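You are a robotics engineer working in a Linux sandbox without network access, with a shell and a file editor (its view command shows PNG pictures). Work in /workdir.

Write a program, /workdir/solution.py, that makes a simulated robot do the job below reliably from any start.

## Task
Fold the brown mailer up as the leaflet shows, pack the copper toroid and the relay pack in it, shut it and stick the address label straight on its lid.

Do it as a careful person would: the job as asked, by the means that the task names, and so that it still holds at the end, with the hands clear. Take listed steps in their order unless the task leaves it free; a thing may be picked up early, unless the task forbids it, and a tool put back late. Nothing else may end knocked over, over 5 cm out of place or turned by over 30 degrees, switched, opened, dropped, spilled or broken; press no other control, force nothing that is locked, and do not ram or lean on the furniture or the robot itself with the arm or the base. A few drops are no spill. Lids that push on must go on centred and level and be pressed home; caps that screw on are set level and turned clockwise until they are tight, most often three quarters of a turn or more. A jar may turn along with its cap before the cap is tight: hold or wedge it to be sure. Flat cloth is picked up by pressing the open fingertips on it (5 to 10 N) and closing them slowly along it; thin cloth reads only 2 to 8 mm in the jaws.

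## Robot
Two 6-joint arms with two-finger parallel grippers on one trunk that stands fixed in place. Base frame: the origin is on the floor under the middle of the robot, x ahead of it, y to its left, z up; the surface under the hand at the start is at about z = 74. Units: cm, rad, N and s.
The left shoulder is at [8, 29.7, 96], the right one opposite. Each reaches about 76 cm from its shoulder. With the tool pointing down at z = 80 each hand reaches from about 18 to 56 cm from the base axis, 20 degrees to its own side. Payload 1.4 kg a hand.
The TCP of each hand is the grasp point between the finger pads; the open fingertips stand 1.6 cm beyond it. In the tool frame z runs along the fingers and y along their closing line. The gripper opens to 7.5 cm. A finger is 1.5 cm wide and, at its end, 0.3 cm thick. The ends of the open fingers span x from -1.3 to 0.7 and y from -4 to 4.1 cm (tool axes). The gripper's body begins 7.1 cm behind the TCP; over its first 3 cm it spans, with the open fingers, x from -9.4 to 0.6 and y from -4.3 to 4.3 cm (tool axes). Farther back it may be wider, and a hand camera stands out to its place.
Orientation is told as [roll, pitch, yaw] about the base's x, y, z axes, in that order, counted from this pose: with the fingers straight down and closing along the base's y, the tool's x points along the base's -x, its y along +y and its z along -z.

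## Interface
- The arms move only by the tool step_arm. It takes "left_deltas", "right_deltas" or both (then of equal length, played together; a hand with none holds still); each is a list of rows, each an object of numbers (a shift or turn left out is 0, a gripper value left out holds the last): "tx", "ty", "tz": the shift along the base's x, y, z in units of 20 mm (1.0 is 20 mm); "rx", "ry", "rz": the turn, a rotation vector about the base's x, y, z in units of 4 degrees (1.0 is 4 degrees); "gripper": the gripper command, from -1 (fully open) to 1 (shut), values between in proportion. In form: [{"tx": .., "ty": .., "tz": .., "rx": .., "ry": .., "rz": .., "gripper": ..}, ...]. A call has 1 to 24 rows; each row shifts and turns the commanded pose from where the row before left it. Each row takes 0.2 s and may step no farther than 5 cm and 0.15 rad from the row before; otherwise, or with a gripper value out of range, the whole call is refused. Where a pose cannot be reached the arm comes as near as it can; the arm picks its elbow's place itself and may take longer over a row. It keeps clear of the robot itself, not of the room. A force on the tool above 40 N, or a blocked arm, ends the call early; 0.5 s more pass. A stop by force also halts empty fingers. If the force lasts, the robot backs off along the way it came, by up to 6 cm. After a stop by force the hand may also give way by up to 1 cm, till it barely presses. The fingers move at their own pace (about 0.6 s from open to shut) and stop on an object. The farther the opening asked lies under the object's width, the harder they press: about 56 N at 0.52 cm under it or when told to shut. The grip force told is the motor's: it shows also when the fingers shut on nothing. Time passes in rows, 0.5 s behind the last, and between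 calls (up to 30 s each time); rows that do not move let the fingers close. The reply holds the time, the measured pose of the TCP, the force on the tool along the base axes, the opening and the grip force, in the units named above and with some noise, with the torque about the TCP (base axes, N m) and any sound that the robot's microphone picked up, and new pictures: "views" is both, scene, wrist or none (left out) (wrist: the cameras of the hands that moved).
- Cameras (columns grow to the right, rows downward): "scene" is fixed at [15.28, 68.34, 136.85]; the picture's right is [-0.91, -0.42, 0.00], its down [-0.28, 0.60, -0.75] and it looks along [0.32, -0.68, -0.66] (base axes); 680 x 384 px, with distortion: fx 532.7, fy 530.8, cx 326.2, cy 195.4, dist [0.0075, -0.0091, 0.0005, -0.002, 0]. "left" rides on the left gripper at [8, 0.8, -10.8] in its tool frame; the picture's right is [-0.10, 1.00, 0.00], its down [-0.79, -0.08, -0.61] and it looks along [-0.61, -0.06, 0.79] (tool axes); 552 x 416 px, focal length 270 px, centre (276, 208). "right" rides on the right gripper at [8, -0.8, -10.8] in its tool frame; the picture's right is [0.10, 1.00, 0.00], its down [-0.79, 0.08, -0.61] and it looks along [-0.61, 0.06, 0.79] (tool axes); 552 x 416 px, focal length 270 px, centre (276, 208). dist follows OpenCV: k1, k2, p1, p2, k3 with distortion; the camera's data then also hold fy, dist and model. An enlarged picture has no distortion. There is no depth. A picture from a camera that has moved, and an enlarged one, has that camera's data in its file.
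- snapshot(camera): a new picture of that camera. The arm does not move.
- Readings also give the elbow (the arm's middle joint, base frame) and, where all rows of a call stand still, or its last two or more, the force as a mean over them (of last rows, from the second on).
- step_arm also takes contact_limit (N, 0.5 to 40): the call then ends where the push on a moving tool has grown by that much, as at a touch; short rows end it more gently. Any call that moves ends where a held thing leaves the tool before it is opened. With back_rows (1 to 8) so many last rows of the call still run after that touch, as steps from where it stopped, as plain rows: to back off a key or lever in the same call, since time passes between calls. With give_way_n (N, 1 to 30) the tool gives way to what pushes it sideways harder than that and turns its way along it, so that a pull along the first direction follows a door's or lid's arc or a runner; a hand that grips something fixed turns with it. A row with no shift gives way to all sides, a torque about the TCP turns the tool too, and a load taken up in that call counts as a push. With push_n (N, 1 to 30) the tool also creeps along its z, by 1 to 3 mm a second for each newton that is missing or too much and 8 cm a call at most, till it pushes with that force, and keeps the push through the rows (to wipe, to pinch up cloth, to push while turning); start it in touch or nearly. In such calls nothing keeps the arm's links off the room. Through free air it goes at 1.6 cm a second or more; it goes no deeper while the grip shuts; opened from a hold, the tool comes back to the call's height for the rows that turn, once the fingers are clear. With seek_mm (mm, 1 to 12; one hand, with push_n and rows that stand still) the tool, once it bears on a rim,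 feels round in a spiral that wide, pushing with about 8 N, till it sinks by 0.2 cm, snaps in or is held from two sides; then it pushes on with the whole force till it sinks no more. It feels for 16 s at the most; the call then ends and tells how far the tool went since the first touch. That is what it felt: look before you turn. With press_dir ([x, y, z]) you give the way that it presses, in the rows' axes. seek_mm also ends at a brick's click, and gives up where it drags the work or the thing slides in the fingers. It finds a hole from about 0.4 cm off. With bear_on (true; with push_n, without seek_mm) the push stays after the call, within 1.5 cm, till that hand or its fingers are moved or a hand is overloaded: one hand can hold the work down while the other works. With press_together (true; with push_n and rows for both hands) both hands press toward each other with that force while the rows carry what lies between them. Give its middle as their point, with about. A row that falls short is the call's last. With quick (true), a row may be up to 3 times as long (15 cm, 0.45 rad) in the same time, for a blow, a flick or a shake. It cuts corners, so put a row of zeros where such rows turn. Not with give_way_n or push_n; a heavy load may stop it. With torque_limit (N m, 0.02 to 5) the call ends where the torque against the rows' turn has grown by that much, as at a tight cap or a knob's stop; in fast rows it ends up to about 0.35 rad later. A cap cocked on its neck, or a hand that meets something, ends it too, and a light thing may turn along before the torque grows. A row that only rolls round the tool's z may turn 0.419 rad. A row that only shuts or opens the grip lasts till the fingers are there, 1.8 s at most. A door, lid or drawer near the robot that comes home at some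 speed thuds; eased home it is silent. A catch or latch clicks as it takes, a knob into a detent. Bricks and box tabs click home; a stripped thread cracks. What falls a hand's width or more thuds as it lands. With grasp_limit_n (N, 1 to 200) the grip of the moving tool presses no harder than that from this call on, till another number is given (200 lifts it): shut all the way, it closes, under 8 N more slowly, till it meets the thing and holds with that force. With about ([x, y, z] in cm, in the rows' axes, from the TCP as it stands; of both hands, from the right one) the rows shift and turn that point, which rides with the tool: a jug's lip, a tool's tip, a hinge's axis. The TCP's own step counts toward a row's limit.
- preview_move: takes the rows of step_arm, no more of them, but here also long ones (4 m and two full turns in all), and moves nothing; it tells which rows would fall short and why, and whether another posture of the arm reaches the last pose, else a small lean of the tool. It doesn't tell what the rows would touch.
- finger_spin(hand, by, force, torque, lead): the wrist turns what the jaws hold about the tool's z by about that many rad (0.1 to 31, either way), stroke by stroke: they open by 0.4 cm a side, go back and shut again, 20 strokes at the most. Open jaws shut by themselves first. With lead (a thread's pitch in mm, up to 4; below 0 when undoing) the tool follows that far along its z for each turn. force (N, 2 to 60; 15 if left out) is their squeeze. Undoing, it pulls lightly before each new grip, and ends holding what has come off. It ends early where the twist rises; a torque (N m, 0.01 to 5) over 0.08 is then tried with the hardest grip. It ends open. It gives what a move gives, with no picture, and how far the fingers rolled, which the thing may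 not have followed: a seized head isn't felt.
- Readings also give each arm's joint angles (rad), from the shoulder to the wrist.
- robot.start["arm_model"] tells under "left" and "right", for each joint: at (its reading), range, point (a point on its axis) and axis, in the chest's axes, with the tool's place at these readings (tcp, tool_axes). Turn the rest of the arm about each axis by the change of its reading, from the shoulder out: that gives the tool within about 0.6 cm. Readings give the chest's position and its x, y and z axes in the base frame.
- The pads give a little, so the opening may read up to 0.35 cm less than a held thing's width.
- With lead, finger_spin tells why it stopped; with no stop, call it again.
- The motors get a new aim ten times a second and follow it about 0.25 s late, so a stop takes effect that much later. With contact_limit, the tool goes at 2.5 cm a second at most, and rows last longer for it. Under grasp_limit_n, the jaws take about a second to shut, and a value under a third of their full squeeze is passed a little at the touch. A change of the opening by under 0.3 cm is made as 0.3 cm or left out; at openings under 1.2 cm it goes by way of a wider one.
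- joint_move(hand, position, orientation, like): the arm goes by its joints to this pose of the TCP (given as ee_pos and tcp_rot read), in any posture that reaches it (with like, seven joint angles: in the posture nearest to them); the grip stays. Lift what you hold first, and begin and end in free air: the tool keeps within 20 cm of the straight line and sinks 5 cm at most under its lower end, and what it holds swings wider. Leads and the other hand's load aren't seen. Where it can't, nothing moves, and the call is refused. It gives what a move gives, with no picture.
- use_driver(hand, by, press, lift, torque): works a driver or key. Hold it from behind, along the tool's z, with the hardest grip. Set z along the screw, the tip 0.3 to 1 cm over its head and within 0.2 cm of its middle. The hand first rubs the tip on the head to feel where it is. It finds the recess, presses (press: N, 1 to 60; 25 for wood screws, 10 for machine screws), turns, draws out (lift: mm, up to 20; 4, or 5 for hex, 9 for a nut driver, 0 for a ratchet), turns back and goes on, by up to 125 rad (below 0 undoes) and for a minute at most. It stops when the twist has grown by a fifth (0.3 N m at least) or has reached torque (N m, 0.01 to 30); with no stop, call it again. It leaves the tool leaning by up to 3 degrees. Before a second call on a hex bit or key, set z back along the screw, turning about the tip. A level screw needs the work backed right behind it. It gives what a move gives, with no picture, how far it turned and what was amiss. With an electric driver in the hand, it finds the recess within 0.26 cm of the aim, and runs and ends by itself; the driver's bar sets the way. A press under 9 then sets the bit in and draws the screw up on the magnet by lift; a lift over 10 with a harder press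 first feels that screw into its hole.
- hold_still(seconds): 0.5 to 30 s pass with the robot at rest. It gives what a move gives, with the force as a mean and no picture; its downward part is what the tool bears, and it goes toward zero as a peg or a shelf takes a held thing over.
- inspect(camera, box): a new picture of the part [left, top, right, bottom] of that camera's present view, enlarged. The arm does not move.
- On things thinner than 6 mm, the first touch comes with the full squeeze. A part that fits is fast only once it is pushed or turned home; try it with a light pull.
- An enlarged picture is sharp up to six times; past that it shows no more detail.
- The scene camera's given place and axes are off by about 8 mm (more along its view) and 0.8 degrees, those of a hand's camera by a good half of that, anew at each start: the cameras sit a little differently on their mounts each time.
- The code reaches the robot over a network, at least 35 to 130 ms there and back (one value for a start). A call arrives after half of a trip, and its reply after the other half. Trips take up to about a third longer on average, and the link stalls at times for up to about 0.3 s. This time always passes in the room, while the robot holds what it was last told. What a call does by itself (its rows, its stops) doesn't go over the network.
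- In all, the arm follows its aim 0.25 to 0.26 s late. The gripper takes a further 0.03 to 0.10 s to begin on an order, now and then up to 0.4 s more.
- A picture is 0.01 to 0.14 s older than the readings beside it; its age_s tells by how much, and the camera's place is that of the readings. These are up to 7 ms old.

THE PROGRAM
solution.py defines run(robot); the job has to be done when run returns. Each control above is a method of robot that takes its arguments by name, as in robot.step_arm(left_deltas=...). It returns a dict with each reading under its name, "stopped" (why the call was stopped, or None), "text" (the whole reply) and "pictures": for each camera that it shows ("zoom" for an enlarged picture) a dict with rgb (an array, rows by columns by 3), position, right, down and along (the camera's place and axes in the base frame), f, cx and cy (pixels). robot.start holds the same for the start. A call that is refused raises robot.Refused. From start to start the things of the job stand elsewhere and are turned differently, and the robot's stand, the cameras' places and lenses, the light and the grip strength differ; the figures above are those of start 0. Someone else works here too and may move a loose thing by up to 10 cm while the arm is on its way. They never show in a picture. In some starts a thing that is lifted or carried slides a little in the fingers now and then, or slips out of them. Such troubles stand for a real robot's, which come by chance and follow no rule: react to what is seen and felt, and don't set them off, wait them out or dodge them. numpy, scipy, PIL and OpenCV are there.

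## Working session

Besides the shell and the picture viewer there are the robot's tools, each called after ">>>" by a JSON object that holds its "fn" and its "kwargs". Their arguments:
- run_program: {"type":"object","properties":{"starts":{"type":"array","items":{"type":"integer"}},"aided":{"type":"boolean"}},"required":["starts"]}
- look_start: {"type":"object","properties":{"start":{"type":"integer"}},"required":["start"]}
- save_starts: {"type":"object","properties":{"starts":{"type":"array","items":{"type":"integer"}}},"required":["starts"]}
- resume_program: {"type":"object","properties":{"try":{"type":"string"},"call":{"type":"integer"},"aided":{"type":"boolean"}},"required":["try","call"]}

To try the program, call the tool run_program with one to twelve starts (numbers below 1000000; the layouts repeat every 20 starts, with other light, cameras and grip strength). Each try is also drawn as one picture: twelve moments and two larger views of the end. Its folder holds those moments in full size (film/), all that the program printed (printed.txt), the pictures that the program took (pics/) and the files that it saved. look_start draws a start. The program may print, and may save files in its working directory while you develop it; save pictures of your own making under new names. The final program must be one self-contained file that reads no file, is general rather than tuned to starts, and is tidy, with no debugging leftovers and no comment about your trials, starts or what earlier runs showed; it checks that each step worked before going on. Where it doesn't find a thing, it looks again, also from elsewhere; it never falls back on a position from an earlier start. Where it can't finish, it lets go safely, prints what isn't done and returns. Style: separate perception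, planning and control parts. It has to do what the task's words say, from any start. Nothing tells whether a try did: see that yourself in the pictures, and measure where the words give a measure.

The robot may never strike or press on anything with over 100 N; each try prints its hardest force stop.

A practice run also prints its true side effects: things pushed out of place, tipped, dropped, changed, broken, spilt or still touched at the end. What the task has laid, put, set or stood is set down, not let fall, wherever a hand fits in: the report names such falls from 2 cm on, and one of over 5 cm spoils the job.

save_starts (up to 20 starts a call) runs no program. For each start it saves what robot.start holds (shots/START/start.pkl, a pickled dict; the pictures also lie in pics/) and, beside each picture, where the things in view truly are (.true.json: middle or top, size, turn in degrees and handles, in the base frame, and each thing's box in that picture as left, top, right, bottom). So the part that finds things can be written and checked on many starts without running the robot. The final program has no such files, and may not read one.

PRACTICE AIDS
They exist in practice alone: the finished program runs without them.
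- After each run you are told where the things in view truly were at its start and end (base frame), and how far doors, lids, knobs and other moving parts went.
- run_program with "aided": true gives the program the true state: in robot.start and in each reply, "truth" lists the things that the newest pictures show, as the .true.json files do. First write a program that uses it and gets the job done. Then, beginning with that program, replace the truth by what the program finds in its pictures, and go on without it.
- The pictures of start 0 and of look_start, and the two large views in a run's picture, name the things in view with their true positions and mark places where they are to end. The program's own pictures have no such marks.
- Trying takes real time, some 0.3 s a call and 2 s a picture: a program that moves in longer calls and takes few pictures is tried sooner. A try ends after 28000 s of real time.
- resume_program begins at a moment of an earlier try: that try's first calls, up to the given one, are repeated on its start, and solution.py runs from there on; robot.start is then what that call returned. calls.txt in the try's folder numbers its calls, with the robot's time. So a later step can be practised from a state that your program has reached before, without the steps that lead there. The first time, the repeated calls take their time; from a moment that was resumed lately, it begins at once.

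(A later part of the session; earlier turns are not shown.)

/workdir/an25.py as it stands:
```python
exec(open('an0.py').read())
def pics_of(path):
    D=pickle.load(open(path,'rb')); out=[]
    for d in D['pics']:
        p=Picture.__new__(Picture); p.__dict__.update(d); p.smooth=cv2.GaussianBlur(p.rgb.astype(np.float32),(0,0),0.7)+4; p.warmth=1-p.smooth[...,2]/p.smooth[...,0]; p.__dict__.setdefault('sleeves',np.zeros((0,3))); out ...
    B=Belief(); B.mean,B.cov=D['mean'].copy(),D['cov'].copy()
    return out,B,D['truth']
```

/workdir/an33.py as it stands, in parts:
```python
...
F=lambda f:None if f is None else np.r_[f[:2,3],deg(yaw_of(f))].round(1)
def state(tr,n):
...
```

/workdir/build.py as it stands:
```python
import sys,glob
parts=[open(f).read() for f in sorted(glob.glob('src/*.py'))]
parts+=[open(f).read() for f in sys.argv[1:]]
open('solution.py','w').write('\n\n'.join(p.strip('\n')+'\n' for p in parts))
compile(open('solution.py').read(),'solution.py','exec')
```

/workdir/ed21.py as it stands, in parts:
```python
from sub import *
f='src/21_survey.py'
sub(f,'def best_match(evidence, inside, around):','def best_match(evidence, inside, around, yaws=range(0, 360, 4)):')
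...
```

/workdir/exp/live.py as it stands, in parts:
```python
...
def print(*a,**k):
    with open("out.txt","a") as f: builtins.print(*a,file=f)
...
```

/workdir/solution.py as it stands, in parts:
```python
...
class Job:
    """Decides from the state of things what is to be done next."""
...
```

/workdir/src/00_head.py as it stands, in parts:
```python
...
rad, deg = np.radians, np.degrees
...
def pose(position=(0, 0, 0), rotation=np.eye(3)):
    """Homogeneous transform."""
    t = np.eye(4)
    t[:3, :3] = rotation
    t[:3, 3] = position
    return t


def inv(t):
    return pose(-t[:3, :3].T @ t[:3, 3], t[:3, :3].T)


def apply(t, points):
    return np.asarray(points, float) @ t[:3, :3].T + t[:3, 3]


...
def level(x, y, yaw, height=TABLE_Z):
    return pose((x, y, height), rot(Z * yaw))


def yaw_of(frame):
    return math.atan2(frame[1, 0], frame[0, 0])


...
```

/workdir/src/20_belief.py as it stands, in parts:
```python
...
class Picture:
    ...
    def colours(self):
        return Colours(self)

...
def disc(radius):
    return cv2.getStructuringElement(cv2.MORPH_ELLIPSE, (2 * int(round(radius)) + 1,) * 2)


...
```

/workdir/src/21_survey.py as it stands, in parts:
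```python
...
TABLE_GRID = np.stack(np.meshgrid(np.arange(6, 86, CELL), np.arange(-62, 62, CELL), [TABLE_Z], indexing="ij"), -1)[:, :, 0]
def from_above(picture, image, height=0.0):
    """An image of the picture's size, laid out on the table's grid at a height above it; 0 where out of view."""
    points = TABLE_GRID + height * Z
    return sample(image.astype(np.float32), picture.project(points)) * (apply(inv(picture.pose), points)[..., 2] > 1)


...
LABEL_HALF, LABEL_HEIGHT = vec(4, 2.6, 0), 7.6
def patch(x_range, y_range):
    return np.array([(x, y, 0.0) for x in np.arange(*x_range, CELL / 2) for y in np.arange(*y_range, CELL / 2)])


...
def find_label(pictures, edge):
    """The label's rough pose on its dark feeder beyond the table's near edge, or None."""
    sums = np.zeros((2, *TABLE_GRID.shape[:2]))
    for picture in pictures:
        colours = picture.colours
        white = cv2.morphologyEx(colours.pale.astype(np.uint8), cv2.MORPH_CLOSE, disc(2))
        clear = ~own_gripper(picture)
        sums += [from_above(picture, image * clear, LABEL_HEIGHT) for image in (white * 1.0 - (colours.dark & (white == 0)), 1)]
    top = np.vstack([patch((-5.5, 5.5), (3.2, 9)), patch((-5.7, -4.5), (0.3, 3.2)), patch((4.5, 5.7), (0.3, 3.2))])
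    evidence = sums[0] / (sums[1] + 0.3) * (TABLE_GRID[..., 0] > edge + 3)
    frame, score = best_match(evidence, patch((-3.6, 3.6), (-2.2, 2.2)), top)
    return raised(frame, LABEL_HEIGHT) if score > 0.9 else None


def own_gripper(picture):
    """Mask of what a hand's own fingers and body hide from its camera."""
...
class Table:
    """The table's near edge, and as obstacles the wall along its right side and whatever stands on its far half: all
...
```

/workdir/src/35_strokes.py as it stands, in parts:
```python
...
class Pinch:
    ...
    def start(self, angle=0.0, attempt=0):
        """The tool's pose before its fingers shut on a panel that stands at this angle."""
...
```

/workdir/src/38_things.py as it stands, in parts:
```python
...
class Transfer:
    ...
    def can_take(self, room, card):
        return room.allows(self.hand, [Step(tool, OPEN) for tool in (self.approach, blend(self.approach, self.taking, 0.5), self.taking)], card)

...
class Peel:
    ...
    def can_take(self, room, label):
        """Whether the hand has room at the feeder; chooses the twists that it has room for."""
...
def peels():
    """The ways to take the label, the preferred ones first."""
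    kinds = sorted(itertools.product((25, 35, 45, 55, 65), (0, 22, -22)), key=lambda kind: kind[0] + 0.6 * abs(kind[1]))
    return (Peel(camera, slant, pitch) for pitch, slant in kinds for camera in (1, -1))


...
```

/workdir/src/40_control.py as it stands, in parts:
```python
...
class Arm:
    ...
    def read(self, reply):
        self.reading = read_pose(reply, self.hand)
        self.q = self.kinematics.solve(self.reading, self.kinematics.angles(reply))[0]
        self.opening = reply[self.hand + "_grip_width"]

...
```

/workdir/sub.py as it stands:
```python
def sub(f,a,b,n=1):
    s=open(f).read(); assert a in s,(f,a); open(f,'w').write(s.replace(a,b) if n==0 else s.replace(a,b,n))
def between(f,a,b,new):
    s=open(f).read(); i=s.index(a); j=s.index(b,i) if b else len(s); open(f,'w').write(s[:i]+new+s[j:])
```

```bash
cd /workdir; cat > an100.py <<'E'
exec(open('an33.py').read())
import re
for tr in open('all20.txt').read().split()+['130_start58']:
  try: n=int(re.search(r'TASK clearing call (\d+)',open('runs/%s/out.txt'%tr).read())[1])
  except: continue
  st,R,B,places=state(tr,n); L=st['label']
  ok=[(round(deg(p.pitch)),round(deg(yaw_of(p.flat@pose(rotation=np.eye(3)[:,[2,0,1]])))-90),int(p.flat[0,0]>0)) for p in peels() if p.can_take(R,L)]
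  print('L%d'%(int(tr.split('start')[1])%20),F(L),R.things['table'].side,len(ok),ok[:4])
E
python3 an100.py
```

```text
L0 [ 40. -22. -56.] -58.5 19 [(25, 0, 0), (35, 0, 0), (25, 22, 0), (45, 0, 1)]
L1 [ 36.5 -48.5 -88. ] -60.5 5 [(35, -22, 0), (45, -22, 1), (45, -22, 0), (55, -22, 0)]
L2 [ 28. -37. -92.] -63.0 4 [(65, 0, 0), (55, 22, 0), (65, 22, 0), (65, -22, 1)]
L3 [  44.5  -42.  -124. ] -68.0 23 [(25, 0, 1), (35, 0, 1), (35, 0, 0), (25, 22, 0)]
L4 [ 46.5 -28.  -68. ] -58.0 22 [(25, 0, 0), (35, 0, 1), (35, 0, 0), (25, 22, 0)]
L5 [ 48. -33. -96.] -63.0 29 [(25, 0, 1), (35, 0, 1), (35, 0, 0), (25, 22, 1)]
L6 [ 59.  -41.5 -84. ] -71.5 24 [(25, 0, 1), (25, 0, 0), (35, 0, 1), (35, 0, 0)]
L7 [  41.5  -36.  -112. ] -60.0 19 [(35, 0, 1), (25, -22, 1), (45, 0, 1), (45, 0, 0)]
L8 [ 46. -32. -76.] -59.0 22 [(25, 0, 0), (35, 0, 1), (35, 0, 0), (25, 22, 0)]
L9 [ 42. -36. -92.] -63.5 20 [(35, 0, 0), (25, 22, 0), (45, 0, 1), (45, 0, 0)]
L10 [ 42.5 -47.5 -84. ] -78.0 19 [(25, 0, 0), (35, 0, 0), (25, 22, 0), (25, -22, 0)]
L11 [ 43.  -40.5 -52. ] -64.5 7 [(25, -22, 0), (35, -22, 0), (55, 0, 0), (45, -22, 0)]
L12 [  33.   -43.5 -108. ] -78.0 14 [(45, 0, 0), (35, 22, 0), (55, 0, 1), (55, 0, 0)]
L13 [ 44.  -32.5 -72. ] -58 18 [(25, 0, 0), (35, 0, 1), (35, 0, 0), (45, 0, 1)]
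L14 [  58.5  -29.5 -108. ] -58 24 [(25, 0, 1), (25, 0, 0), (35, 0, 1), (35, 0, 0)]
L15 [ 55.5 -35.5 -56. ] -59.5 10 [(35, 0, 0), (25, -22, 1), (25, -22, 0), (45, 0, 0)]
L16 [ 27.5 -45.5 -68. ] -69.5 1 [(65, 0, 0)]
L17 [  38.  -37. -108.] -61.0 20 [(25, -22, 1), (45, 0, 1), (45, 0, 0), (35, 22, 0)]
L18 [ 71.5 -24.  112. ] -58 0 []
L19 [ 34. -40. -48.] -63.0 4 [(45, -22, 0), (65, 0, 0), (55, -22, 0), (65, -22, 0)]
```

```bash
cd /workdir; cat > an101.py <<'E'
exec(open('an33.py').read())
import re
for f in glob.glob('runs/13*_start[57]8/k*_survey.pkl'):
    P,B,T=pics_of(f); P=[p for p in P if p.source!='scene'][-6:]; t=T.get('address label',{})
    print(f,F(find_label(P,Table(P,B.box).edge)),t.get('centre'),t.get('yaw'))
cv2.imwrite('v/a.jpg',np.hstack([p.rgb[...,::-1] for p in P[1::2]]))
E
python3 an101.py
```

```text
runs/130_start78/k016_survey.pkl [ 71.5 -24.  112. ] [59.8, -31.3, 81.6] -67.0
runs/131_start58/k016_survey.pkl [ 60. -31. -60.] [59.8, -31.3, 81.6] -67.0
```

View /workdir/v/a.jpg

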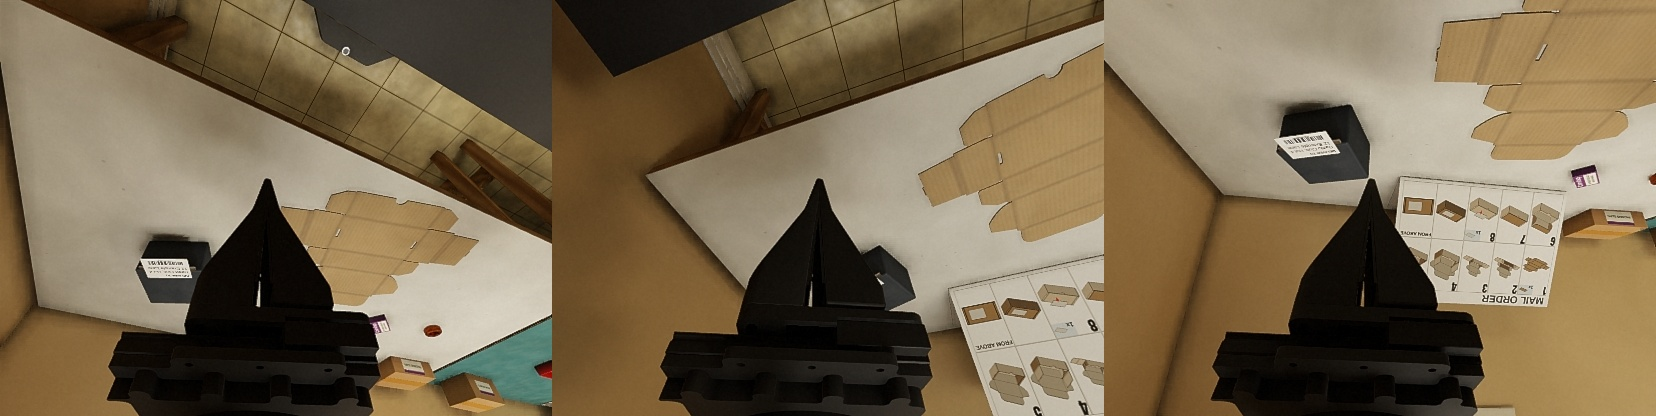

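```bash
cd /workdir; python3 - <<'E'
from sub import *
sub('src/21_survey.py','best_match(evidence, patch((-3.6, 3.6), (-2.2, 2.2)), top)','best_match(evidence, patch((-3.6, 3.6), (-2.2, 2.2)), top, range(-152, -27, 4))')
sub('src/21_survey.py','''"""The label's rough pose on its dark feeder beyond the table's near edge, or None."""''','''"""The label's rough pose on its dark feeder, which stands beyond the table's near edge and faces it; or None."""''')
E
python3 build.py > /dev/null; cat > an101.py <<'E'
exec(open('an33.py').read())
import re
old=best_match; last=[]
def best_match(*a):
    r=old(*a); last[:]=r; return r
rows=[]
for f in sorted(glob.glob('runs/13*/k*_survey.pkl'),key=lambda f:int(re.search(r'start(\d+)',f)[1])%20):
    P,B,T=pics_of(f); P=[p for p in P if p.source!='scene'][-6:]; t=T.get('address label',{})
    if not t or len(P)<6: continue
    L=find_label(P,15); e=None if L is None else F(L)-np.r_[t['centre'][:2],t['yaw']]
    rows.append((last[1],int(re.search(r'start(\d+)',f)[1]),e))
    if e is None or np.abs(e[:2]).max()>2.5 or abs(e[2])>9: print(rows[-1])
print(len(rows),sorted(round(float(r[0]),2) for r in rows)[:10])
E
python3 an101.py
```

```text
(np.float32(1.3786045), 78, array([ -7.3,  10.3, -77. ]))
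100 [1.2, 1.27, 1.27, 1.29, 1.3, 1.32, 1.33, 1.36, 1.38, 1.39]
```

```bash
cd /workdir; cat > an102.py <<'E'
exec(open('an33.py').read())
old=best_match; last=[]
def best_match(*a):
    r=old(*a); last[:]=[a[0],r]; return r
ims=[]
for tr in ('130_start78','131_start58','139_start166'):
    P,B,T=pics_of(glob.glob('runs/%s/k*_survey.pkl'%tr)[0]); P=[p for p in P if p.source!='scene'][-6:]
    find_label(P,15); ims.append(cv2.resize(np.uint8((last[0][60:,:110][::-1,::-1]+1)*127),None,fx=5,fy=5,interpolation=0))
    if tr=='130_start78': top=np.hstack([p.rgb[...,::-1] for p in P[1::2]])
cv2.imwrite('v/a.jpg',np.vstack([top[:,:1650],cv2.cvtColor(np.hstack(ims),cv2.COLOR_GRAY2BGR)]))
E
python3 an102.py
```

```text
(no output)
```

View /workdir/v/a.jpg

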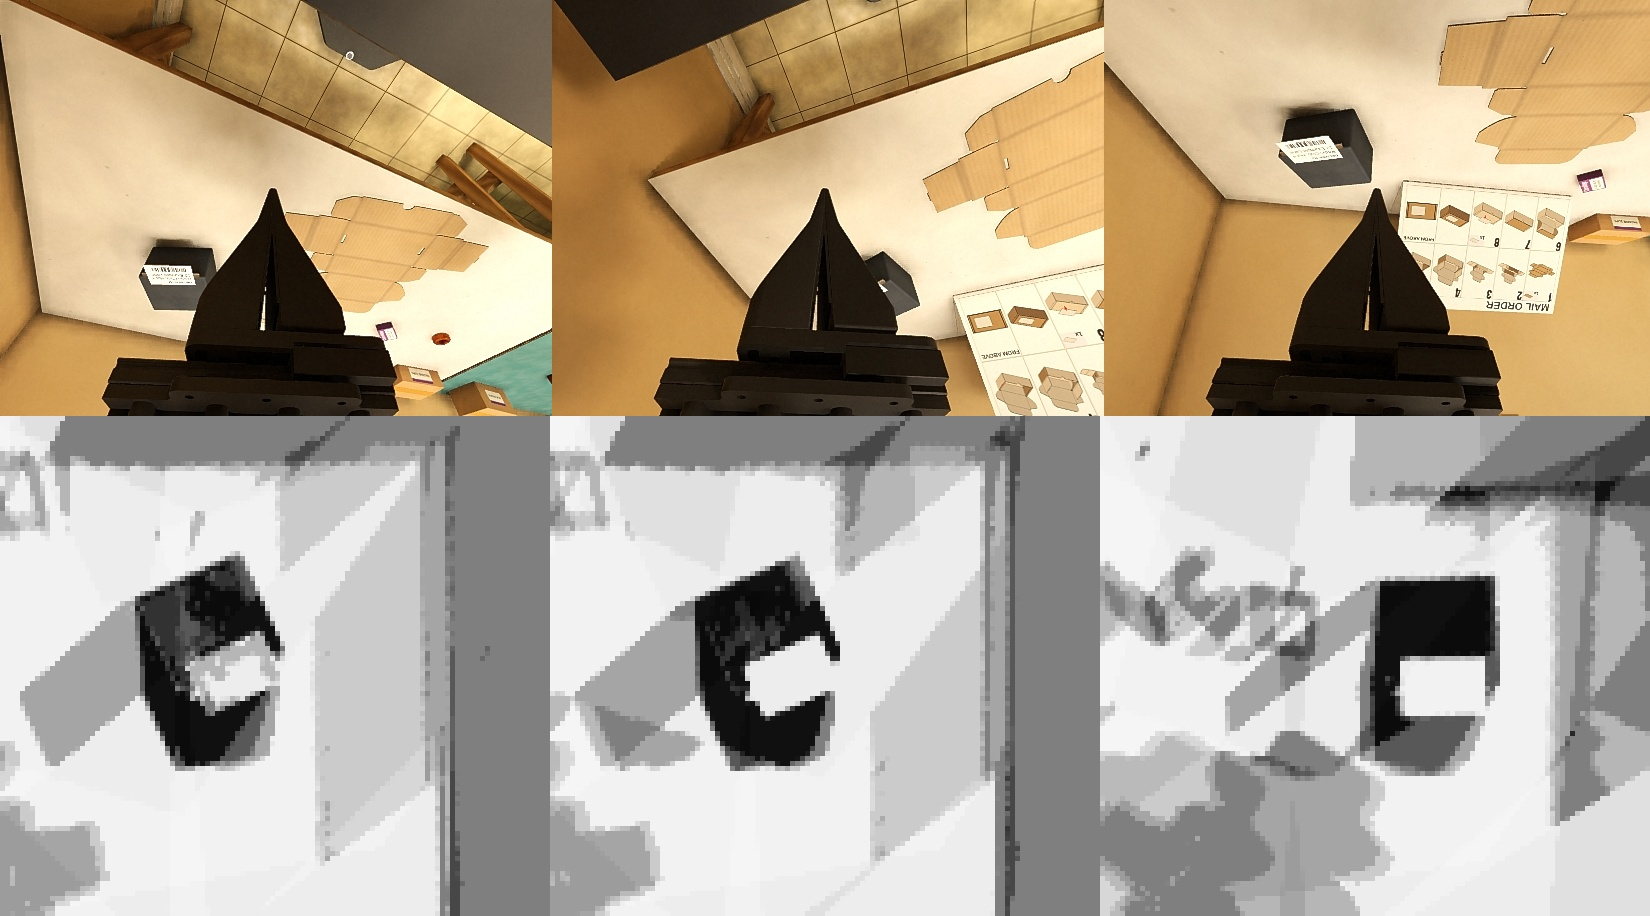

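```bash
cd /workdir; cat > an101.py <<'E'
exec(open('an33.py').read())
import re
def variants(pictures):
    sums = np.zeros((3, *TABLE_GRID.shape[:2]))
    for picture in pictures:
        c = picture.colours; clear = ~own_gripper(picture)
        w1 = cv2.morphologyEx(c.pale.astype(np.uint8), cv2.MORPH_CLOSE, disc(2))
        w2 = cv2.morphologyEx(np.uint8((c.light>0.55)&~c.brown), cv2.MORPH_CLOSE, disc(2))
        sums += [from_above(picture, image * clear, LABEL_HEIGHT) for image in (w1 * 1.0 - (c.dark & (w1 == 0)),w2 * 1.0 - (c.dark & (w2 == 0)), 1)]
    return sums[0]/(sums[2]+.3),sums[1]/(sums[2]+.3)
sides=[patch((-5.7, -4.5), (0.3, 3.2)), patch((4.5, 5.7), (0.3, 3.2))]
tops=[np.vstack([patch((-5.5, 5.5), (3.2, 9))]+sides*k) for k in (1,5)]
res={}
for f in sorted(glob.glob('runs/13*/k*_survey.pkl'),key=lambda f:int(re.search(r'start(\d+)',f)[1])%20)[::1]:
    s=int(re.search(r'start(\d+)',f)[1])
    if s in res or (s%20 not in (18,6,14,15,16,0) and s%3): continue
    P,B,T=pics_of(f); P=[p for p in P if p.source!='scene'][-6:]; t=T.get('address label',{})
    if not t or len(P)<6: continue
    row=[]
    for ev in variants(P):
      ev=ev*(TABLE_GRID[...,0]>18)
      for top in tops:
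        L,sc=best_match(ev,patch((-3.6, 3.6), (-2.2, 2.2)),top,range(-152,-27,4)); e=F(L)-np.r_[t['centre'][:2],t['yaw']]
        loc=np.abs(apply(inv(level(*t['centre'][:2],rad(t['yaw']))),TABLE_GRID)); ev2=np.where((loc[...,0]<5)&(loc[...,1]<3.6),np.minimum(ev,-0.5),ev)
        row.append((sc,best_match(ev2,patch((-3.6, 3.6), (-2.2, 2.2)),top,range(-152,-27,8))[1],np.abs(e[:2]).max(),abs(e[2])))
    res[s]=row
A=np.array(list(res.values())); print(len(A))
for k in range(4): print(k,'score min',A[:,k,0].min(),'margin',np.sort(A[:,k,0]-A[:,k,1])[:5],'err',np.sort(A[:,k,2])[-3:],np.sort(A[:,k,3])[-3:])
E
python3 an101.py
```

```text
38
0 score min 1.268648624420166 margin [-0.07 -0.04  0.15  0.15  0.15] err [ 1.5  1.6 10.3] [ 6.  7. 77.]
1 score min 1.2588704824447632 margin [0.16 0.22 0.27 0.27 0.28] err [1.5 1.5 1.6] [ 7. 10. 18.]
2 score min 1.268648624420166 margin [0.03 0.1  0.14 0.15 0.15] err [1.2 1.5 1.6] [6. 7. 7.]
3 score min 1.2588704824447632 margin [0.27 0.27 0.27 0.27 0.37] err [1.5 1.5 1.6] [ 7. 10. 18.]
```

```bash
cd /workdir; sed -i 's/for k in (1,5)/for k in (2,3)/; s/for ev in variants(P):/for ev in variants(P)[1:]:/; s/for k in range(4): print/for k in range(2): print/' an101.py; python3 an101.py
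```

```text
38
0 score min 1.2679111957550049 margin [0.11 0.19 0.2  0.2  0.24] err [1.2 1.5 1.6] [ 5.  6. 10.]
1 score min 1.2721128463745117 margin [0.17 0.22 0.23 0.27 0.28] err [1.2 1.5 1.6] [ 6.  6. 10.]
```

```bash
cd /workdir; python3 - <<'E'
from sub import *
f='src/21_survey.py'
sub(f,'cv2.morphologyEx(colours.pale.astype(np.uint8), cv2.MORPH_CLOSE, disc(2))','cv2.morphologyEx(np.uint8((colours.light > 0.55) & ~colours.brown), cv2.MORPH_CLOSE, disc(2))')
sub(f,'top = np.vstack([patch((-5.5, 5.5), (3.2, 9)), patch((-5.7, -4.5), (0.3, 3.2)), patch((4.5, 5.7), (0.3, 3.2))])','top = np.vstack([patch((-5.5, 5.5), (3.2, 9))] + 3 * [patch((-5.7, -4.5), (0.3, 3.2)), patch((4.5, 5.7), (0.3, 3.2))])')
E
for d in runs/139_*; do echo $d $(grep TASK $d/out.txt | tail -1); done; sed -n '120,$p' exp/live.py; cat exp/p2.py; grep TASK runs/139_start163/out.txt | awk '{print $2,$3,$(NF-4),$(NF-2),$NF}' | tr '\n' ';'
```

```text
runs/139_start160 TASK front call 248 t 355 real 716 cpu 199
runs/139_start161 TASK label call 664 t 1576 real 2439 cpu 574
runs/139_start162 TASK None call 699 t 1572 real 2056 cpu 219
runs/139_start163 TASK None call 678 t 1431 real 1852 cpu 158
runs/139_start164 TASK rolling call 759 t 1654 real 2361 cpu 344
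runs/139_start165 TASK lid call 620 t 1498 real 2189 cpu 386
runs/139_start166 TASK back call 422 t 835 real 973 cpu 123
runs/139_start168 TASK relay pack call 431 t 884 real 1232 cpu 147
runs/139_start169 TASK label call 833 t 1888 real 2421 cpu 274
runs/139_start170 TASK relay pack call 501 t 993 real 1323 cpu 132
runs/139_start172 TASK None call 644 t 1511 real 2036 cpu 203
runs/139_start179 TASK lid call 882 t 2059 real 3068 cpu 788
STOP=[]; CAP=[3000]
@hook(Job,'next_task')
def _(old,s):
    t=old(s); save(s,'cp%03d.pkl'%s.rig.robot.n); print('TASK',t and t[0],'call',s.rig.robot.n,'t %.0f'%s.rig.robot.t,'real %.0f cpu %.0f'%(time.time()-T0,time.process_time()),flush=True)
    return None if t and (t[0] in STOP or time.time()-T0>CAP[0]) else t
real_run=run
FROM=[None]
def run(robot):
    try:
        if robot.start['time']>1: resume(robot,*FROM)
        else: real_run(Spy(robot))
    except Exception: print('CRASH',traceback.format_exc()[-1500:])
def resume(robot,tr,n,retry=True):
    job=restore(robot,'/workdir/runs/%s/cp%03d.pkl'%(tr,n))
    try: job.work(); print('DONE')
    except Trouble as t: print('Not done:',t); job.bench.back_off()
    job.rig.travel(**{h:rest_pose(h) for h in HANDS})
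PEEK|={'pressed','left','rolled','pinched','curled','tilted','under','handed'}
Job.MOST_TRIES=5
calibration call 22 45 8;clearing call 68 98 14;clearing call 111 157 20;front call 114 165 22;front call 172 253 29;back call 204 291 32;back call 314 438 40;right back 422 588 64;left back 468 646 69;left front 512 700 74;right front 553 745 79;uprighting call 595 798 84;rolling call 636 850 88;rolling call 698 950 94;relay pack 758 1041 99;contents call 840 1119 109;relay pack 846 1126 111;contents call 891 1167 114;copper toroid 897 1175 115;contents call 938 1217 118;right wing 944 1224 119;left wing 1034 1331 124;tuck call 1122 1449 129;lid call 1210 1595 135;label call 1310 1710 141;smoothing call 1382 1804 153;None call 1431 1852 158;
```

```bash
cd /workdir; cp -r src old/src_0550; cat > exp/p2.py <<'E'
PEEK|={'pressed','left','rolled','pinched','curled','tilted','under','handed','led','wedged'}
Job.MOST_TRIES=5
CAP[0]=2500
E
python3 build.py exp/live.py exp/p2.py; python3 -m pyflakes solution.py 2>/dev/null | head; python3 -c "import ast;ast.parse(open('solution.py').read())"
```

```text
(no output)
```

>>> {"fn": "run_program", "kwargs": {"starts": [180,181,184,185,186,188,189,190,191,196,198,199], "aided": true}}

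```text
start 180: the program ran to its end; ended at 1839 s after 856 calls; force stops 0; side effects: none; picture: runs/140_start180/film.png
truly, at the start (base frame, cm): brown mailer middle [30.8, 9.6, 74.1], turned -117.0 degrees; copper toroid middle [30.2, 29.4, 74.8], turned 84.0 degrees; brown mailer inside top [31.1, 9.4, 74.3], turned -117.0 degrees; relay pack middle [48.2, 26.7, 74.8], turned -68.0 degrees; address label middle [40.0, -22.6, 81.6], turned -54.0 degrees; brown mailer right wall top middle [24.2, -3.6, 74.1], turned to -0.0 degrees (shut 90.0, open 0.0); brown mailer right inner wall middle [22.8, -6.4, 74.1], turned to -0.0 degrees (shut 90.0, open 0.0); brown mailer left front ear middle [29.0, 22.1, 74.1], turned to -0.0 degrees (shut 90.0, open 0.0); brown mailer right outer wall middle [25.6, -0.8, 74.1], turned to -0.0 degrees (shut 90.0, open 0.0); brown mailer left outer wall middle [36.0, 20.0, 74.1], turned to -0.0 degrees (shut 90.0, open 0.0); brown mailer left wall top middle [37.4, 22.8, 74.1], turned to -0.0 degrees (shut 90.0, open 0.0); brown mailer right back ear middle [32.6, -3.0, 74.1], turned to 0.0 degrees (shut 90.0, open 0.0); brown mailer left inner wall middle [38.8, 25.5, 74.1], turned to -0.0 degrees (shut 90.0, open 0.0); brown mailer right front ear middle [19.7, 3.5, 74.1], turned to -0.0 degrees (shut 90.0, open 0.0); brown mailer right lid wing middle [39.4, -5.6, 74.1], turned to 0.0 degrees (shut 90.0, open 0.0); brown mailer left back ear middle [41.9, 15.7, 74.1], turned to 0.0 degrees (shut 90.0, open 0.0)
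truly, at the end (base frame, cm): address label middle [39.8, 4.8, 79.7], turned -78.0 degrees; label feeder middle [44.6, -19.2, 77.7], turned -54.0 degrees; brown mailer left wall top middle [37.3, 14.2, 79.8], turned to 79.0 degrees (shut 90.0, open 0.0); brown mailer left outer wall middle [37.2, 14.5, 77.0], turned to 89.6 degrees (shut 90.0, open 0.0); brown mailer left inner wall middle [37.4, 13.8, 77.2], turned to 100.1 degrees (shut 90.0, open 0.0); brown mailer left lid wing middle [37.6, 13.4, 77.5], turned to 89.4 degrees (shut 90.0, open 0.0); brown mailer left front ear middle [34.7, 13.6, 76.8], turned to 89.4 degrees (shut 90.0, open 0.0); brown mailer lid middle [39.0, 5.8, 79.5], turned to 91.5 degrees (shut 90.0, open 0.0); brown mailer back wall middle [43.4, 6.7, 77.0], turned to 91.3 degrees (shut 90.0, open 0.0); brown mailer tuck flap middle [34.8, 5.0, 76.9], turned to 88.0 degrees (shut 90.0, open 0.0); brown mailer front wall middle [34.5, 4.9, 76.9], turned to 89.1 degrees (shut 90.0, open 0.0); brown mailer right wall top middle [40.8, -2.5, 79.8], turned to 83.2 degrees (shut 90.0, open 0.0); brown mailer right outer wall middle [40.8, -2.8, 77.0], turned to 89.5 degrees (shut 90.0, open 0.0); brown mailer right inner wall middle [40.7, -2.1, 77.1], turned to 96.0 degrees (shut 90.0, open 0.0); brown mailer right lid wing middle [40.7, -1.7, 77.5], turned to 88.9 degrees (shut 90.0, open 0.0); leaflet middle [65.3, 13.5, 87.3], turned -87.0 degrees
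truly, parts that move: brown mailer right wall top turns from 90 (shut) to 0 (open) degrees: -0 at the start, -1.1 to 98.4 on the way, 83.2 at the end; brown mailer right inner wall turns from 90 (shut) to 0 (open) degrees: -0 at the start, -0 to 111.4 on the way, 96 at the end; brown mailer left front ear turns from 90 (shut) to 0 (open) degrees: -0 at the start, -0.3 to 152.3 on the way, 89.4 at the end; brown mailer right outer wall turns from 90 (shut) to 0 (open) degrees: -0 at the start, -0.1 to 90.4 on the way, 89.5 at the end; brown mailer left outer wall turns from 90 (shut) to 0 (open) degrees: -0 at the start, -0.1 to 90.5 on the way, 89.6 at the end; brown mailer left wall top turns from 90 (shut) to 0 (open) degrees: -0 at the start, -0.3 to 92.1 on the way, 79 at the end; brown mailer right back ear turns from 90 (shut) to 0 (open) degrees: 0 at the start, -1.2 to 159.8 on the way, 89.4 at the end; brown mailer left inner wall turns from 90 (shut) to 0 (open) degrees: -0 at the start, -0 to 113.2 on the way, 100.1 at the end

start 181: the program ran to its end; ended at 1617 s after 757 calls; force stops 0; side effects: none; picture: runs/140_start181/film.png
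truly, at the start (base frame, cm): brown mailer middle [36.0, -9.8, 74.1], turned 124.0 degrees; copper toroid middle [37.2, 8.5, 74.8], turned -155.0 degrees; brown mailer inside top [35.7, -10.0, 74.3], turned 124.0 degrees; relay pack middle [46.8, 29.0, 74.8], turned 97.0 degrees; address label middle [36.9, -48.6, 81.6], turned -89.0 degrees; brown mailer right inner wall middle [26.0, 4.9, 74.1], turned to 0.0 degrees (shut 90.0, open 0.0); brown mailer right wall top middle [27.7, 2.4, 74.1], turned to -0.0 degrees (shut 90.0, open 0.0); brown mailer right outer wall middle [29.5, -0.2, 74.1], turned to -0.0 degrees (shut 90.0, open 0.0); brown mailer left lid wing middle [29.5, -26.0, 74.1], turned to 0.0 degrees (shut 90.0, open 0.0); brown mailer left back ear middle [36.0, -22.5, 74.1], turned to 0.0 degrees (shut 90.0, open 0.0); brown mailer right front ear middle [36.1, 2.9, 74.1], turned to -0.0 degrees (shut 90.0, open 0.0); brown mailer right back ear middle [24.2, -5.2, 74.1], turned to 0.0 degrees (shut 90.0, open 0.0); brown mailer lid middle [24.0, -18.0, 74.1], turned to -0.0 degrees (shut 90.0, open 0.0); brown mailer back wall middle [30.0, -13.9, 74.1], turned to -0.0 degrees (shut 90.0, open 0.0); brown mailer left outer wall middle [42.6, -19.4, 74.1], turned to -0.0 degrees (shut 90.0, open 0.0); brown mailer left wall top middle [44.4, -22.0, 74.1], turned to -0.0 degrees (shut 90.0, open 0.0)
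truly, at the end (base frame, cm): address label middle [39.0, -7.8, 79.8], turned -85.0 degrees; brown mailer right wall top middle [38.8, -14.7, 79.8], turned to 80.5 degrees (shut 90.0, open 0.0); brown mailer right outer wall middle [38.8, -15.0, 77.0], turned to 89.6 degrees (shut 90.0, open 0.0); brown mailer right front ear middle [36.2, -14.9, 76.8], turned to 89.4 degrees (shut 90.0, open 0.0); brown mailer right lid wing middle [38.8, -13.9, 77.6], turned to 88.9 degrees (shut 90.0, open 0.0); brown mailer right inner wall middle [38.7, -14.3, 77.1], turned to 98.6 degrees (shut 90.0, open 0.0); label feeder middle [42.5, -48.4, 77.7], turned -88.0 degrees; brown mailer lid middle [38.0, -6.2, 79.6], turned to 91.0 degrees (shut 90.0, open 0.0); brown mailer tuck flap middle [33.7, -6.6, 76.9], turned to 88.5 degrees (shut 90.0, open 0.0); brown mailer front wall middle [33.4, -6.6, 76.9], turned to 89.1 degrees (shut 90.0, open 0.0); brown mailer back wall middle [42.4, -5.7, 77.0], turned to 91.3 degrees (shut 90.0, open 0.0); brown mailer left wall top middle [37.1, 2.3, 79.8], turned to 82.8 degrees (shut 90.0, open 0.0); brown mailer left outer wall middle [37.1, 2.6, 77.0], turned to 89.5 degrees (shut 90.0, open 0.0); brown mailer left inner wall middle [37.1, 1.9, 77.1], turned to 96.4 degrees (shut 90.0, open 0.0); brown mailer left lid wing middle [37.3, 1.5, 77.6], turned to 89.5 degrees (shut 90.0, open 0.0); leaflet middle [75.0, -12.4, 87.3], turned -97.0 degrees
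truly, parts that move: brown mailer right inner wall turns from 90 (shut) to 0 (open) degrees: 0 at the start, 0 to 110.7 on the way, 98.6 at the end; brown mailer right wall top turns from 90 (shut) to 0 (open) degrees: -0 at the start, -0.1 to 91.9 on the way, 80.5 at the end; brown mailer right outer wall turns from 90 (shut) to 0 (open) degrees: -0 at the start, -0.1 to 90.5 on the way, 89.6 at the end; brown mailer left lid wing turns from 90 (shut) to 0 (open) degrees: 0 at the start, -1.3 to 150 on the way, 89.5 at the end; brown mailer left back ear turns from 90 (shut) to 0 (open) degrees: 0 at the start, -13.5 to 157.7 on the way, 89.4 at the end; brown mailer right front ear turns from 90 (shut) to 0 (open) degrees: -0 at the start, -3.1 to 154.1 on the way, 89.4 at the end; brown mailer right back ear turns from 90 (shut) to 0 (open) degrees: 0 at the start, -1.2 to 148.4 on the way, 89.4 at the end; brown mailer lid turns from 90 (shut) to 0 (open) degrees: -0 at the start, -4.4 to 91.5 on the way, 91 at the end

start 184: the program ran to its end; ended at 1657 s after 745 calls; force stops 0; side effects: none; picture: runs/140_start184/film.png
truly, at the start (base frame, cm): brown mailer middle [28.0, 1.7, 74.1], turned -69.0 degrees; copper toroid middle [41.0, 26.7, 74.8], turned -108.0 degrees; brown mailer inside top [28.4, 1.8, 74.3], turned -69.0 degrees; relay pack middle [39.5, 42.8, 74.8], turned -5.0 degrees; address label middle [45.9, -28.6, 81.6], turned -71.0 degrees; brown mailer front wall middle [21.2, -1.0, 74.1], turned to 0.0 degrees (shut 90.0, open 0.0); brown mailer right front ear middle [25.1, -10.7, 74.1], turned to -0.0 degrees (shut 90.0, open 0.0); brown mailer right outer wall middle [32.2, -9.2, 74.1], turned to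 -0.0 degrees (shut 90.0, open 0.0); brown mailer back wall middle [34.8, 4.3, 74.1], turned to -0.0 degrees (shut 90.0, open 0.0); brown mailer left inner wall middle [21.5, 18.3, 74.1], turned to -0.0 degrees (shut 90.0, open 0.0); brown mailer left back ear middle [30.9, 14.0, 74.1], turned to 0.0 degrees (shut 90.0, open 0.0); brown mailer left lid wing middle [38.0, 16.0, 74.1], turned to 0.0 degrees (shut 90.0, open 0.0); brown mailer right wall top middle [33.3, -12.1, 74.1], turned to -0.0 degrees (shut 90.0, open 0.0); brown mailer right back ear middle [38.5, -5.5, 74.1], turned to 0.0 degrees (shut 90.0, open 0.0); brown mailer left wall top middle [22.6, 15.5, 74.1], turned to -0.0 degrees (shut 90.0, open 0.0); brown mailer left front ear middle [17.5, 8.8, 74.1], turned to -0.0 degrees (shut 90.0, open 0.0)
truly, at the end (base frame, cm): brown mailer middle [37.7, -2.2, 74.1], turned -96.0 degrees; address label middle [37.8, -3.6, 79.7], turned -97.0 degrees; label feeder middle [50.8, -26.8, 77.7], turned -74.0 degrees; brown mailer right wall top middle [36.8, -10.7, 79.8], turned to 81.1 degrees (shut 90.0, open 0.0); brown mailer right outer wall middle [36.7, -11.0, 77.0], turned to 89.6 degrees (shut 90.0, open 0.0); brown mailer right inner wall middle [36.8, -10.3, 77.1], turned to 98.0 degrees (shut 90.0, open 0.0); brown mailer right lid wing middle [37.0, -9.9, 77.5], turned to 88.9 degrees (shut 90.0, open 0.0); brown mailer right front ear middle [34.1, -10.4, 76.8], turned to 89.4 degrees (shut 90.0, open 0.0); brown mailer left wall top middle [38.6, 6.2, 79.8], turned to 83.7 degrees (shut 90.0, open 0.0); brown mailer left outer wall middle [38.7, 6.6, 77.0], turned to 89.5 degrees (shut 90.0, open 0.0); brown mailer left inner wall middle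 [38.6, 5.9, 77.1], turned to 95.5 degrees (shut 90.0, open 0.0); brown mailer left lid wing middle [38.7, 5.4, 77.5], turned to 89.2 degrees (shut 90.0, open 0.0); brown mailer lid middle [37.7, -2.2, 79.5], turned to 91.4 degrees (shut 90.0, open 0.0); brown mailer back wall middle [42.1, -2.7, 77.0], turned to 91.3 degrees (shut 90.0, open 0.0); brown mailer tuck flap middle [33.4, -1.8, 76.9], turned to 88.1 degrees (shut 90.0, open 0.0); brown mailer front wall middle [33.1, -1.7, 76.9], turned to 89.1 degrees (shut 90.0, open 0.0)
truly, parts that move: brown mailer front wall turns from 90 (shut) to 0 (open) degrees: 0 at the start, 0 to 134.1 on the way, 89.1 at the end; brown mailer right front ear turns from 90 (shut) to 0 (open) degrees: -0 at the start, -0.1 to 152.5 on the way, 89.4 at the end; brown mailer right outer wall turns from 90 (shut) to 0 (open) degrees: -0 at the start, -1.1 to 90.4 on the way, 89.6 at the end; brown mailer back wall turns from 90 (shut) to 0 (open) degrees: -0 at the start, -0.1 to 143.2 on the way, 91.3 at the end; brown mailer left inner wall turns from 90 (shut) to 0 (open) degrees: -0 at the start, -0 to 111.4 on the way, 95.5 at the end; brown mailer left back ear turns from 90 (shut) to 0 (open) degrees: 0 at the start, -14.5 to 161.1 on the way, 89.4 at the end; brown mailer left lid wing turns from 90 (shut) to 0 (open) degrees: 0 at the start, -1.2 to 149.4 on the way, 89.2 at the end; brown mailer right wall top turns from 90 (shut) to 0 (open) degrees: -0 at the start, -0.3 to 93.1 on the way, 81.1 at the end

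start 185: the program ran to its end; ended at 1340 s after 649 calls; force stops 0; side effects: none; picture: runs/140_start185/film.png
truly, at the start (base frame, cm): brown mailer middle [42.9, 6.6, 74.1], turned -85.0 degrees; copper toroid middle [46.2, 35.8, 74.8], turned 150.0 degrees; brown mailer inside top [43.3, 6.7, 74.3], turned -85.0 degrees; relay pack middle [58.9, 34.9, 74.8], turned 101.0 degrees; address label middle [47.5, -33.1, 81.6], turned -98.0 degrees; brown mailer right front ear middle [36.8, -4.5, 74.1], turned to -0.0 degrees (shut 90.0, open 0.0); brown mailer left front ear middle [34.8, 16.3, 74.1], turned to -0.0 degrees (shut 90.0, open 0.0); brown mailer left inner wall middle [41.2, 24.4, 74.1], turned to -0.0 degrees (shut 90.0, open 0.0); brown mailer left wall top middle [41.5, 21.3, 74.1], turned to -0.0 degrees (shut 90.0, open 0.0); brown mailer left outer wall middle [41.8, 18.2, 74.1], turned to -0.0 degrees (shut 90.0, open 0.0); brown mailer front wall middle [35.6, 5.9, 74.1], turned to 0.0 degrees (shut 90.0, open 0.0); brown mailer right outer wall middle [44.0, -5.0, 74.1], turned to -0.0 degrees (shut 90.0, open 0.0); brown mailer right wall top middle [44.3, -8.1, 74.1], turned to -0.0 degrees (shut 90.0, open 0.0); brown mailer right inner wall middle [44.6, -11.1, 74.1], turned to -0.0 degrees (shut 90.0, open 0.0); brown mailer left back ear middle [49.1, 17.7, 74.1], turned to 0.0 degrees (shut 90.0, open 0.0); brown mailer right back ear middle [51.1, -3.1, 74.1], turned to 0.0 degrees (shut 90.0, open 0.0)
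truly, at the end (base frame, cm): brown mailer middle [35.9, 1.5, 74.1], turned -91.0 degrees; address label middle [36.2, 0.6, 79.7], turned -91.0 degrees; label feeder middle [53.2, -33.9, 77.7], turned -98.0 degrees; brown mailer left wall top middle [36.0, 10.0, 79.8], turned to 85.6 degrees (shut 90.0, open 0.0); brown mailer left outer wall middle [36.0, 10.4, 77.0], turned to 89.5 degrees (shut 90.0, open 0.0); brown mailer right wall top middle [35.7, -7.0, 79.8], turned to 80.6 degrees (shut 90.0, open 0.0); brown mailer left inner wall middle [36.0, 9.7, 77.1], turned to 93.6 degrees (shut 90.0, open 0.0); brown mailer left lid wing middle [36.1, 9.2, 77.5], turned to 90.1 degrees (shut 90.0, open 0.0); brown mailer right outer wall middle [35.7, -7.3, 77.0], turned to 89.6 degrees (shut 90.0, open 0.0); brown mailer right inner wall middle [35.7, -6.6, 77.1], turned to 98.6 degrees (shut 90.0, open 0.0); brown mailer right lid wing middle [35.9, -6.2, 77.5], turned to 88.9 degrees (shut 90.0, open 0.0); brown mailer right front ear middle [33.1, -6.9, 76.8], turned to 89.4 degrees (shut 90.0, open 0.0); brown mailer lid middle [35.9, 1.5, 79.5], turned to 91.5 degrees (shut 90.0, open 0.0); brown mailer tuck flap middle [31.6, 1.6, 76.9], turned to 88.0 degrees (shut 90.0, open 0.0); brown mailer front wall middle [31.3, 1.6, 76.9], turned to 89.1 degrees (shut 90.0, open 0.0); brown mailer back wall middle [40.4, 1.5, 77.0], turned to 91.3 degrees (shut 90.0, open 0.0)
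truly, parts that move: brown mailer right front ear turns from 90 (shut) to 0 (open) degrees: -0 at the start, -3.8 to 155 on the way, 89.4 at the end; brown mailer left front ear turns from 90 (shut) to 0 (open) degrees: -0 at the start, -3.8 to 155.6 on the way, 89.4 at the end; brown mailer left inner wall turns from 90 (shut) to 0 (open) degrees: -0 at the start, -0 to 109 on the way, 93.6 at the end; brown mailer left wall top turns from 90 (shut) to 0 (open) degrees: -0 at the start, -0 to 99.4 on the way, 85.6 at the end; brown mailer left outer wall turns from 90 (shut) to 0 (open) degrees: -0 at the start, -0.1 to 90.4 on the way, 89.5 at the end; brown mailer front wall turns from 90 (shut) to 0 (open) degrees: 0 at the start, 0 to 136.5 on the way, 89.1 at the end; brown mailer right outer wall turns from 90 (shut) to 0 (open) degrees: -0 at the start, -0 to 90.5 on the way, 89.6 at the end; brown mailer right wall top turns from 90 (shut) to 0 (open) degrees: -0 at the start, -0 to 92.7 on the way, 80.6 at the end

start 186: the program ran to its end; ended at 1536 s after 708 calls; force stops 0; side effects: none; picture: runs/140_start186/film.png
truly, at the start (base frame, cm): brown mailer middle [40.5, -18.6, 74.1], turned -122.0 degrees; copper toroid middle [39.6, 15.6, 74.8], turned -147.0 degrees; brown mailer inside top [40.9, -18.8, 74.3], turned -122.0 degrees; relay pack middle [51.1, 12.3, 74.8], turned -7.0 degrees; address label middle [59.3, -41.1, 81.6], turned -88.0 degrees; brown mailer right front ear middle [28.9, -23.6, 74.1], turned to -0.0 degrees (shut 90.0, open 0.0); brown mailer front wall middle [34.3, -14.7, 74.1], turned to 0.0 degrees (shut 90.0, open 0.0); brown mailer left front ear middle [40.0, -5.9, 74.1], turned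 to -0.0 degrees (shut 90.0, open 0.0); brown mailer right outer wall middle [34.3, -28.5, 74.1], turned to -0.0 degrees (shut 90.0, open 0.0); brown mailer right wall top middle [32.7, -31.1, 74.1], turned to -0.0 degrees (shut 90.0, open 0.0); brown mailer right inner wall middle [31.1, -33.7, 74.1], turned to -0.0 degrees (shut 90.0, open 0.0); brown mailer left outer wall middle [46.7, -8.7, 74.1], turned to -0.0 degrees (shut 90.0, open 0.0); brown mailer left wall top middle [48.4, -6.1, 74.1], turned to -0.0 degrees (shut 90.0, open 0.0); brown mailer right back ear middle [41.1, -31.3, 74.1], turned to 0.0 degrees (shut 90.0, open 0.0); brown mailer back wall middle [46.8, -22.5, 74.1], turned to -0.0 degrees (shut 90.0, open 0.0); brown mailer left inner wall middle [50.0, -3.5, 74.1], turned to -0.0 degrees (shut 90.0, open 0.0)
truly, at the end (base frame, cm): address label middle [41.8, -0.9, 79.8], turned -91.0 degrees; brown mailer left wall top middle [41.2, 9.1, 79.8], turned to 83.8 degrees (shut 90.0, open 0.0); brown mailer right wall top middle [41.1, -8.0, 79.8], turned to 81.5 degrees (shut 90.0, open 0.0); brown mailer left front ear middle [38.6, 9.1, 76.8], turned to 89.4 degrees (shut 90.0, open 0.0); brown mailer left outer wall middle [41.2, 9.4, 77.0], turned to 89.5 degrees (shut 90.0, open 0.0); brown mailer left inner wall middle [41.2, 8.7, 77.1], turned to 95.4 degrees (shut 90.0, open 0.0); brown mailer left lid wing middle [41.4, 8.3, 77.5], turned to 89.2 degrees (shut 90.0, open 0.0); brown mailer right outer wall middle [41.1, -8.3, 77.0], turned to 89.6 degrees (shut 90.0, open 0.0); brown mailer right inner wall middle [41.1, -7.6, 77.1], turned to 97.6 degrees (shut 90.0, open 0.0); brown mailer right lid wing middle [41.2, -7.2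, 77.5], turned to 88.9 degrees (shut 90.0, open 0.0); brown mailer lid middle [41.2, 0.5, 79.5], turned to 91.5 degrees (shut 90.0, open 0.0); brown mailer front wall middle [36.6, 0.6, 76.9], turned to 89.1 degrees (shut 90.0, open 0.0); brown mailer tuck flap middle [36.9, 0.6, 76.9], turned to 88.0 degrees (shut 90.0, open 0.0); label feeder middle [65.0, -40.8, 77.7], turned -88.0 degrees; brown mailer back wall middle [45.6, 0.5, 77.0], turned to 91.3 degrees (shut 90.0, open 0.0)
truly, parts that move: brown mailer right front ear turns from 90 (shut) to 0 (open) degrees: -0 at the start, -0.2 to 154.8 on the way, 89.4 at the end; brown mailer front wall turns from 90 (shut) to 0 (open) degrees: 0 at the start, 0 to 134.1 on the way, 89.1 at the end; brown mailer left front ear turns from 90 (shut) to 0 (open) degrees: -0 at the start, -0.7 to 155.3 on the way, 89.4 at the end; brown mailer right outer wall turns from 90 (shut) to 0 (open) degrees: -0 at the start, -0 to 90.5 on the way, 89.6 at the end; brown mailer right wall top turns from 90 (shut) to 0 (open) degrees: -0 at the start, -0.1 to 94.7 on the way, 81.5 at the end; brown mailer right inner wall turns from 90 (shut) to 0 (open) degrees: -0 at the start, -0.1 to 109.7 on the way, 97.6 at the end; brown mailer left outer wall turns from 90 (shut) to 0 (open) degrees: -0 at the start, -0.1 to 90.4 on the way, 89.5 at the end; brown mailer left wall top turns from 90 (shut) to 0 (open) degrees: -0 at the start, -0 to 98.5 on the way, 83.8 at the end

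start 188: the program ran to its end; ended at 1511 s after 684 calls; force stops 0; side effects: none; picture: runs/140_start188/film.png
truly, at the start (base frame, cm): brown mailer middle [38.1, -0.1, 74.1], turned -115.0 degrees; copper toroid middle [38.3, 25.6, 74.8], turned 46.0 degrees; brown mailer inside top [38.5, -0.3, 74.3], turned -115.0 degrees; relay pack middle [59.7, 42.0, 74.8], turned 77.0 degrees; address label middle [44.9, -31.8, 81.6], turned -81.0 degrees; brown mailer right front ear middle [27.2, -6.5, 74.1], turned to -0.0 degrees (shut 90.0, open 0.0); brown mailer right outer wall middle [33.2, -10.7, 74.1], turned to -0.0 degrees (shut 90.0, open 0.0); brown mailer right wall top middle [31.9, -13.5, 74.1], turned to -0.0 degrees (shut 90.0, open 0.0); brown mailer right inner wall middle [30.6, -16.3, 74.1], turned to -0.0 degrees (shut 90.0, open 0.0); brown mailer front wall middle [31.5, 3.0, 74.1], turned to 0.0 degrees (shut 90.0, open 0.0); brown mailer left front ear middle [36.0, 12.4, 74.1], turned to -0.0 degrees (shut 90.0, open 0.0); brown mailer right back ear middle [40.2, -12.6, 74.1], turned to 0.0 degrees (shut 90.0, open 0.0); brown mailer left outer wall middle [43.0, 10.5, 74.1], turned to -0.0 degrees (shut 90.0, open 0.0); brown mailer left wall top middle [44.3, 13.3, 74.1], turned to -0.0 degrees (shut 90.0, open 0.0); brown mailer left inner wall middle [45.6, 16.1, 74.1], turned to -0.0 degrees (shut 90.0, open 0.0); brown mailer back wall middle [44.8, -3.2, 74.1], turned to -0.0 degrees (shut 90.0, open 0.0)
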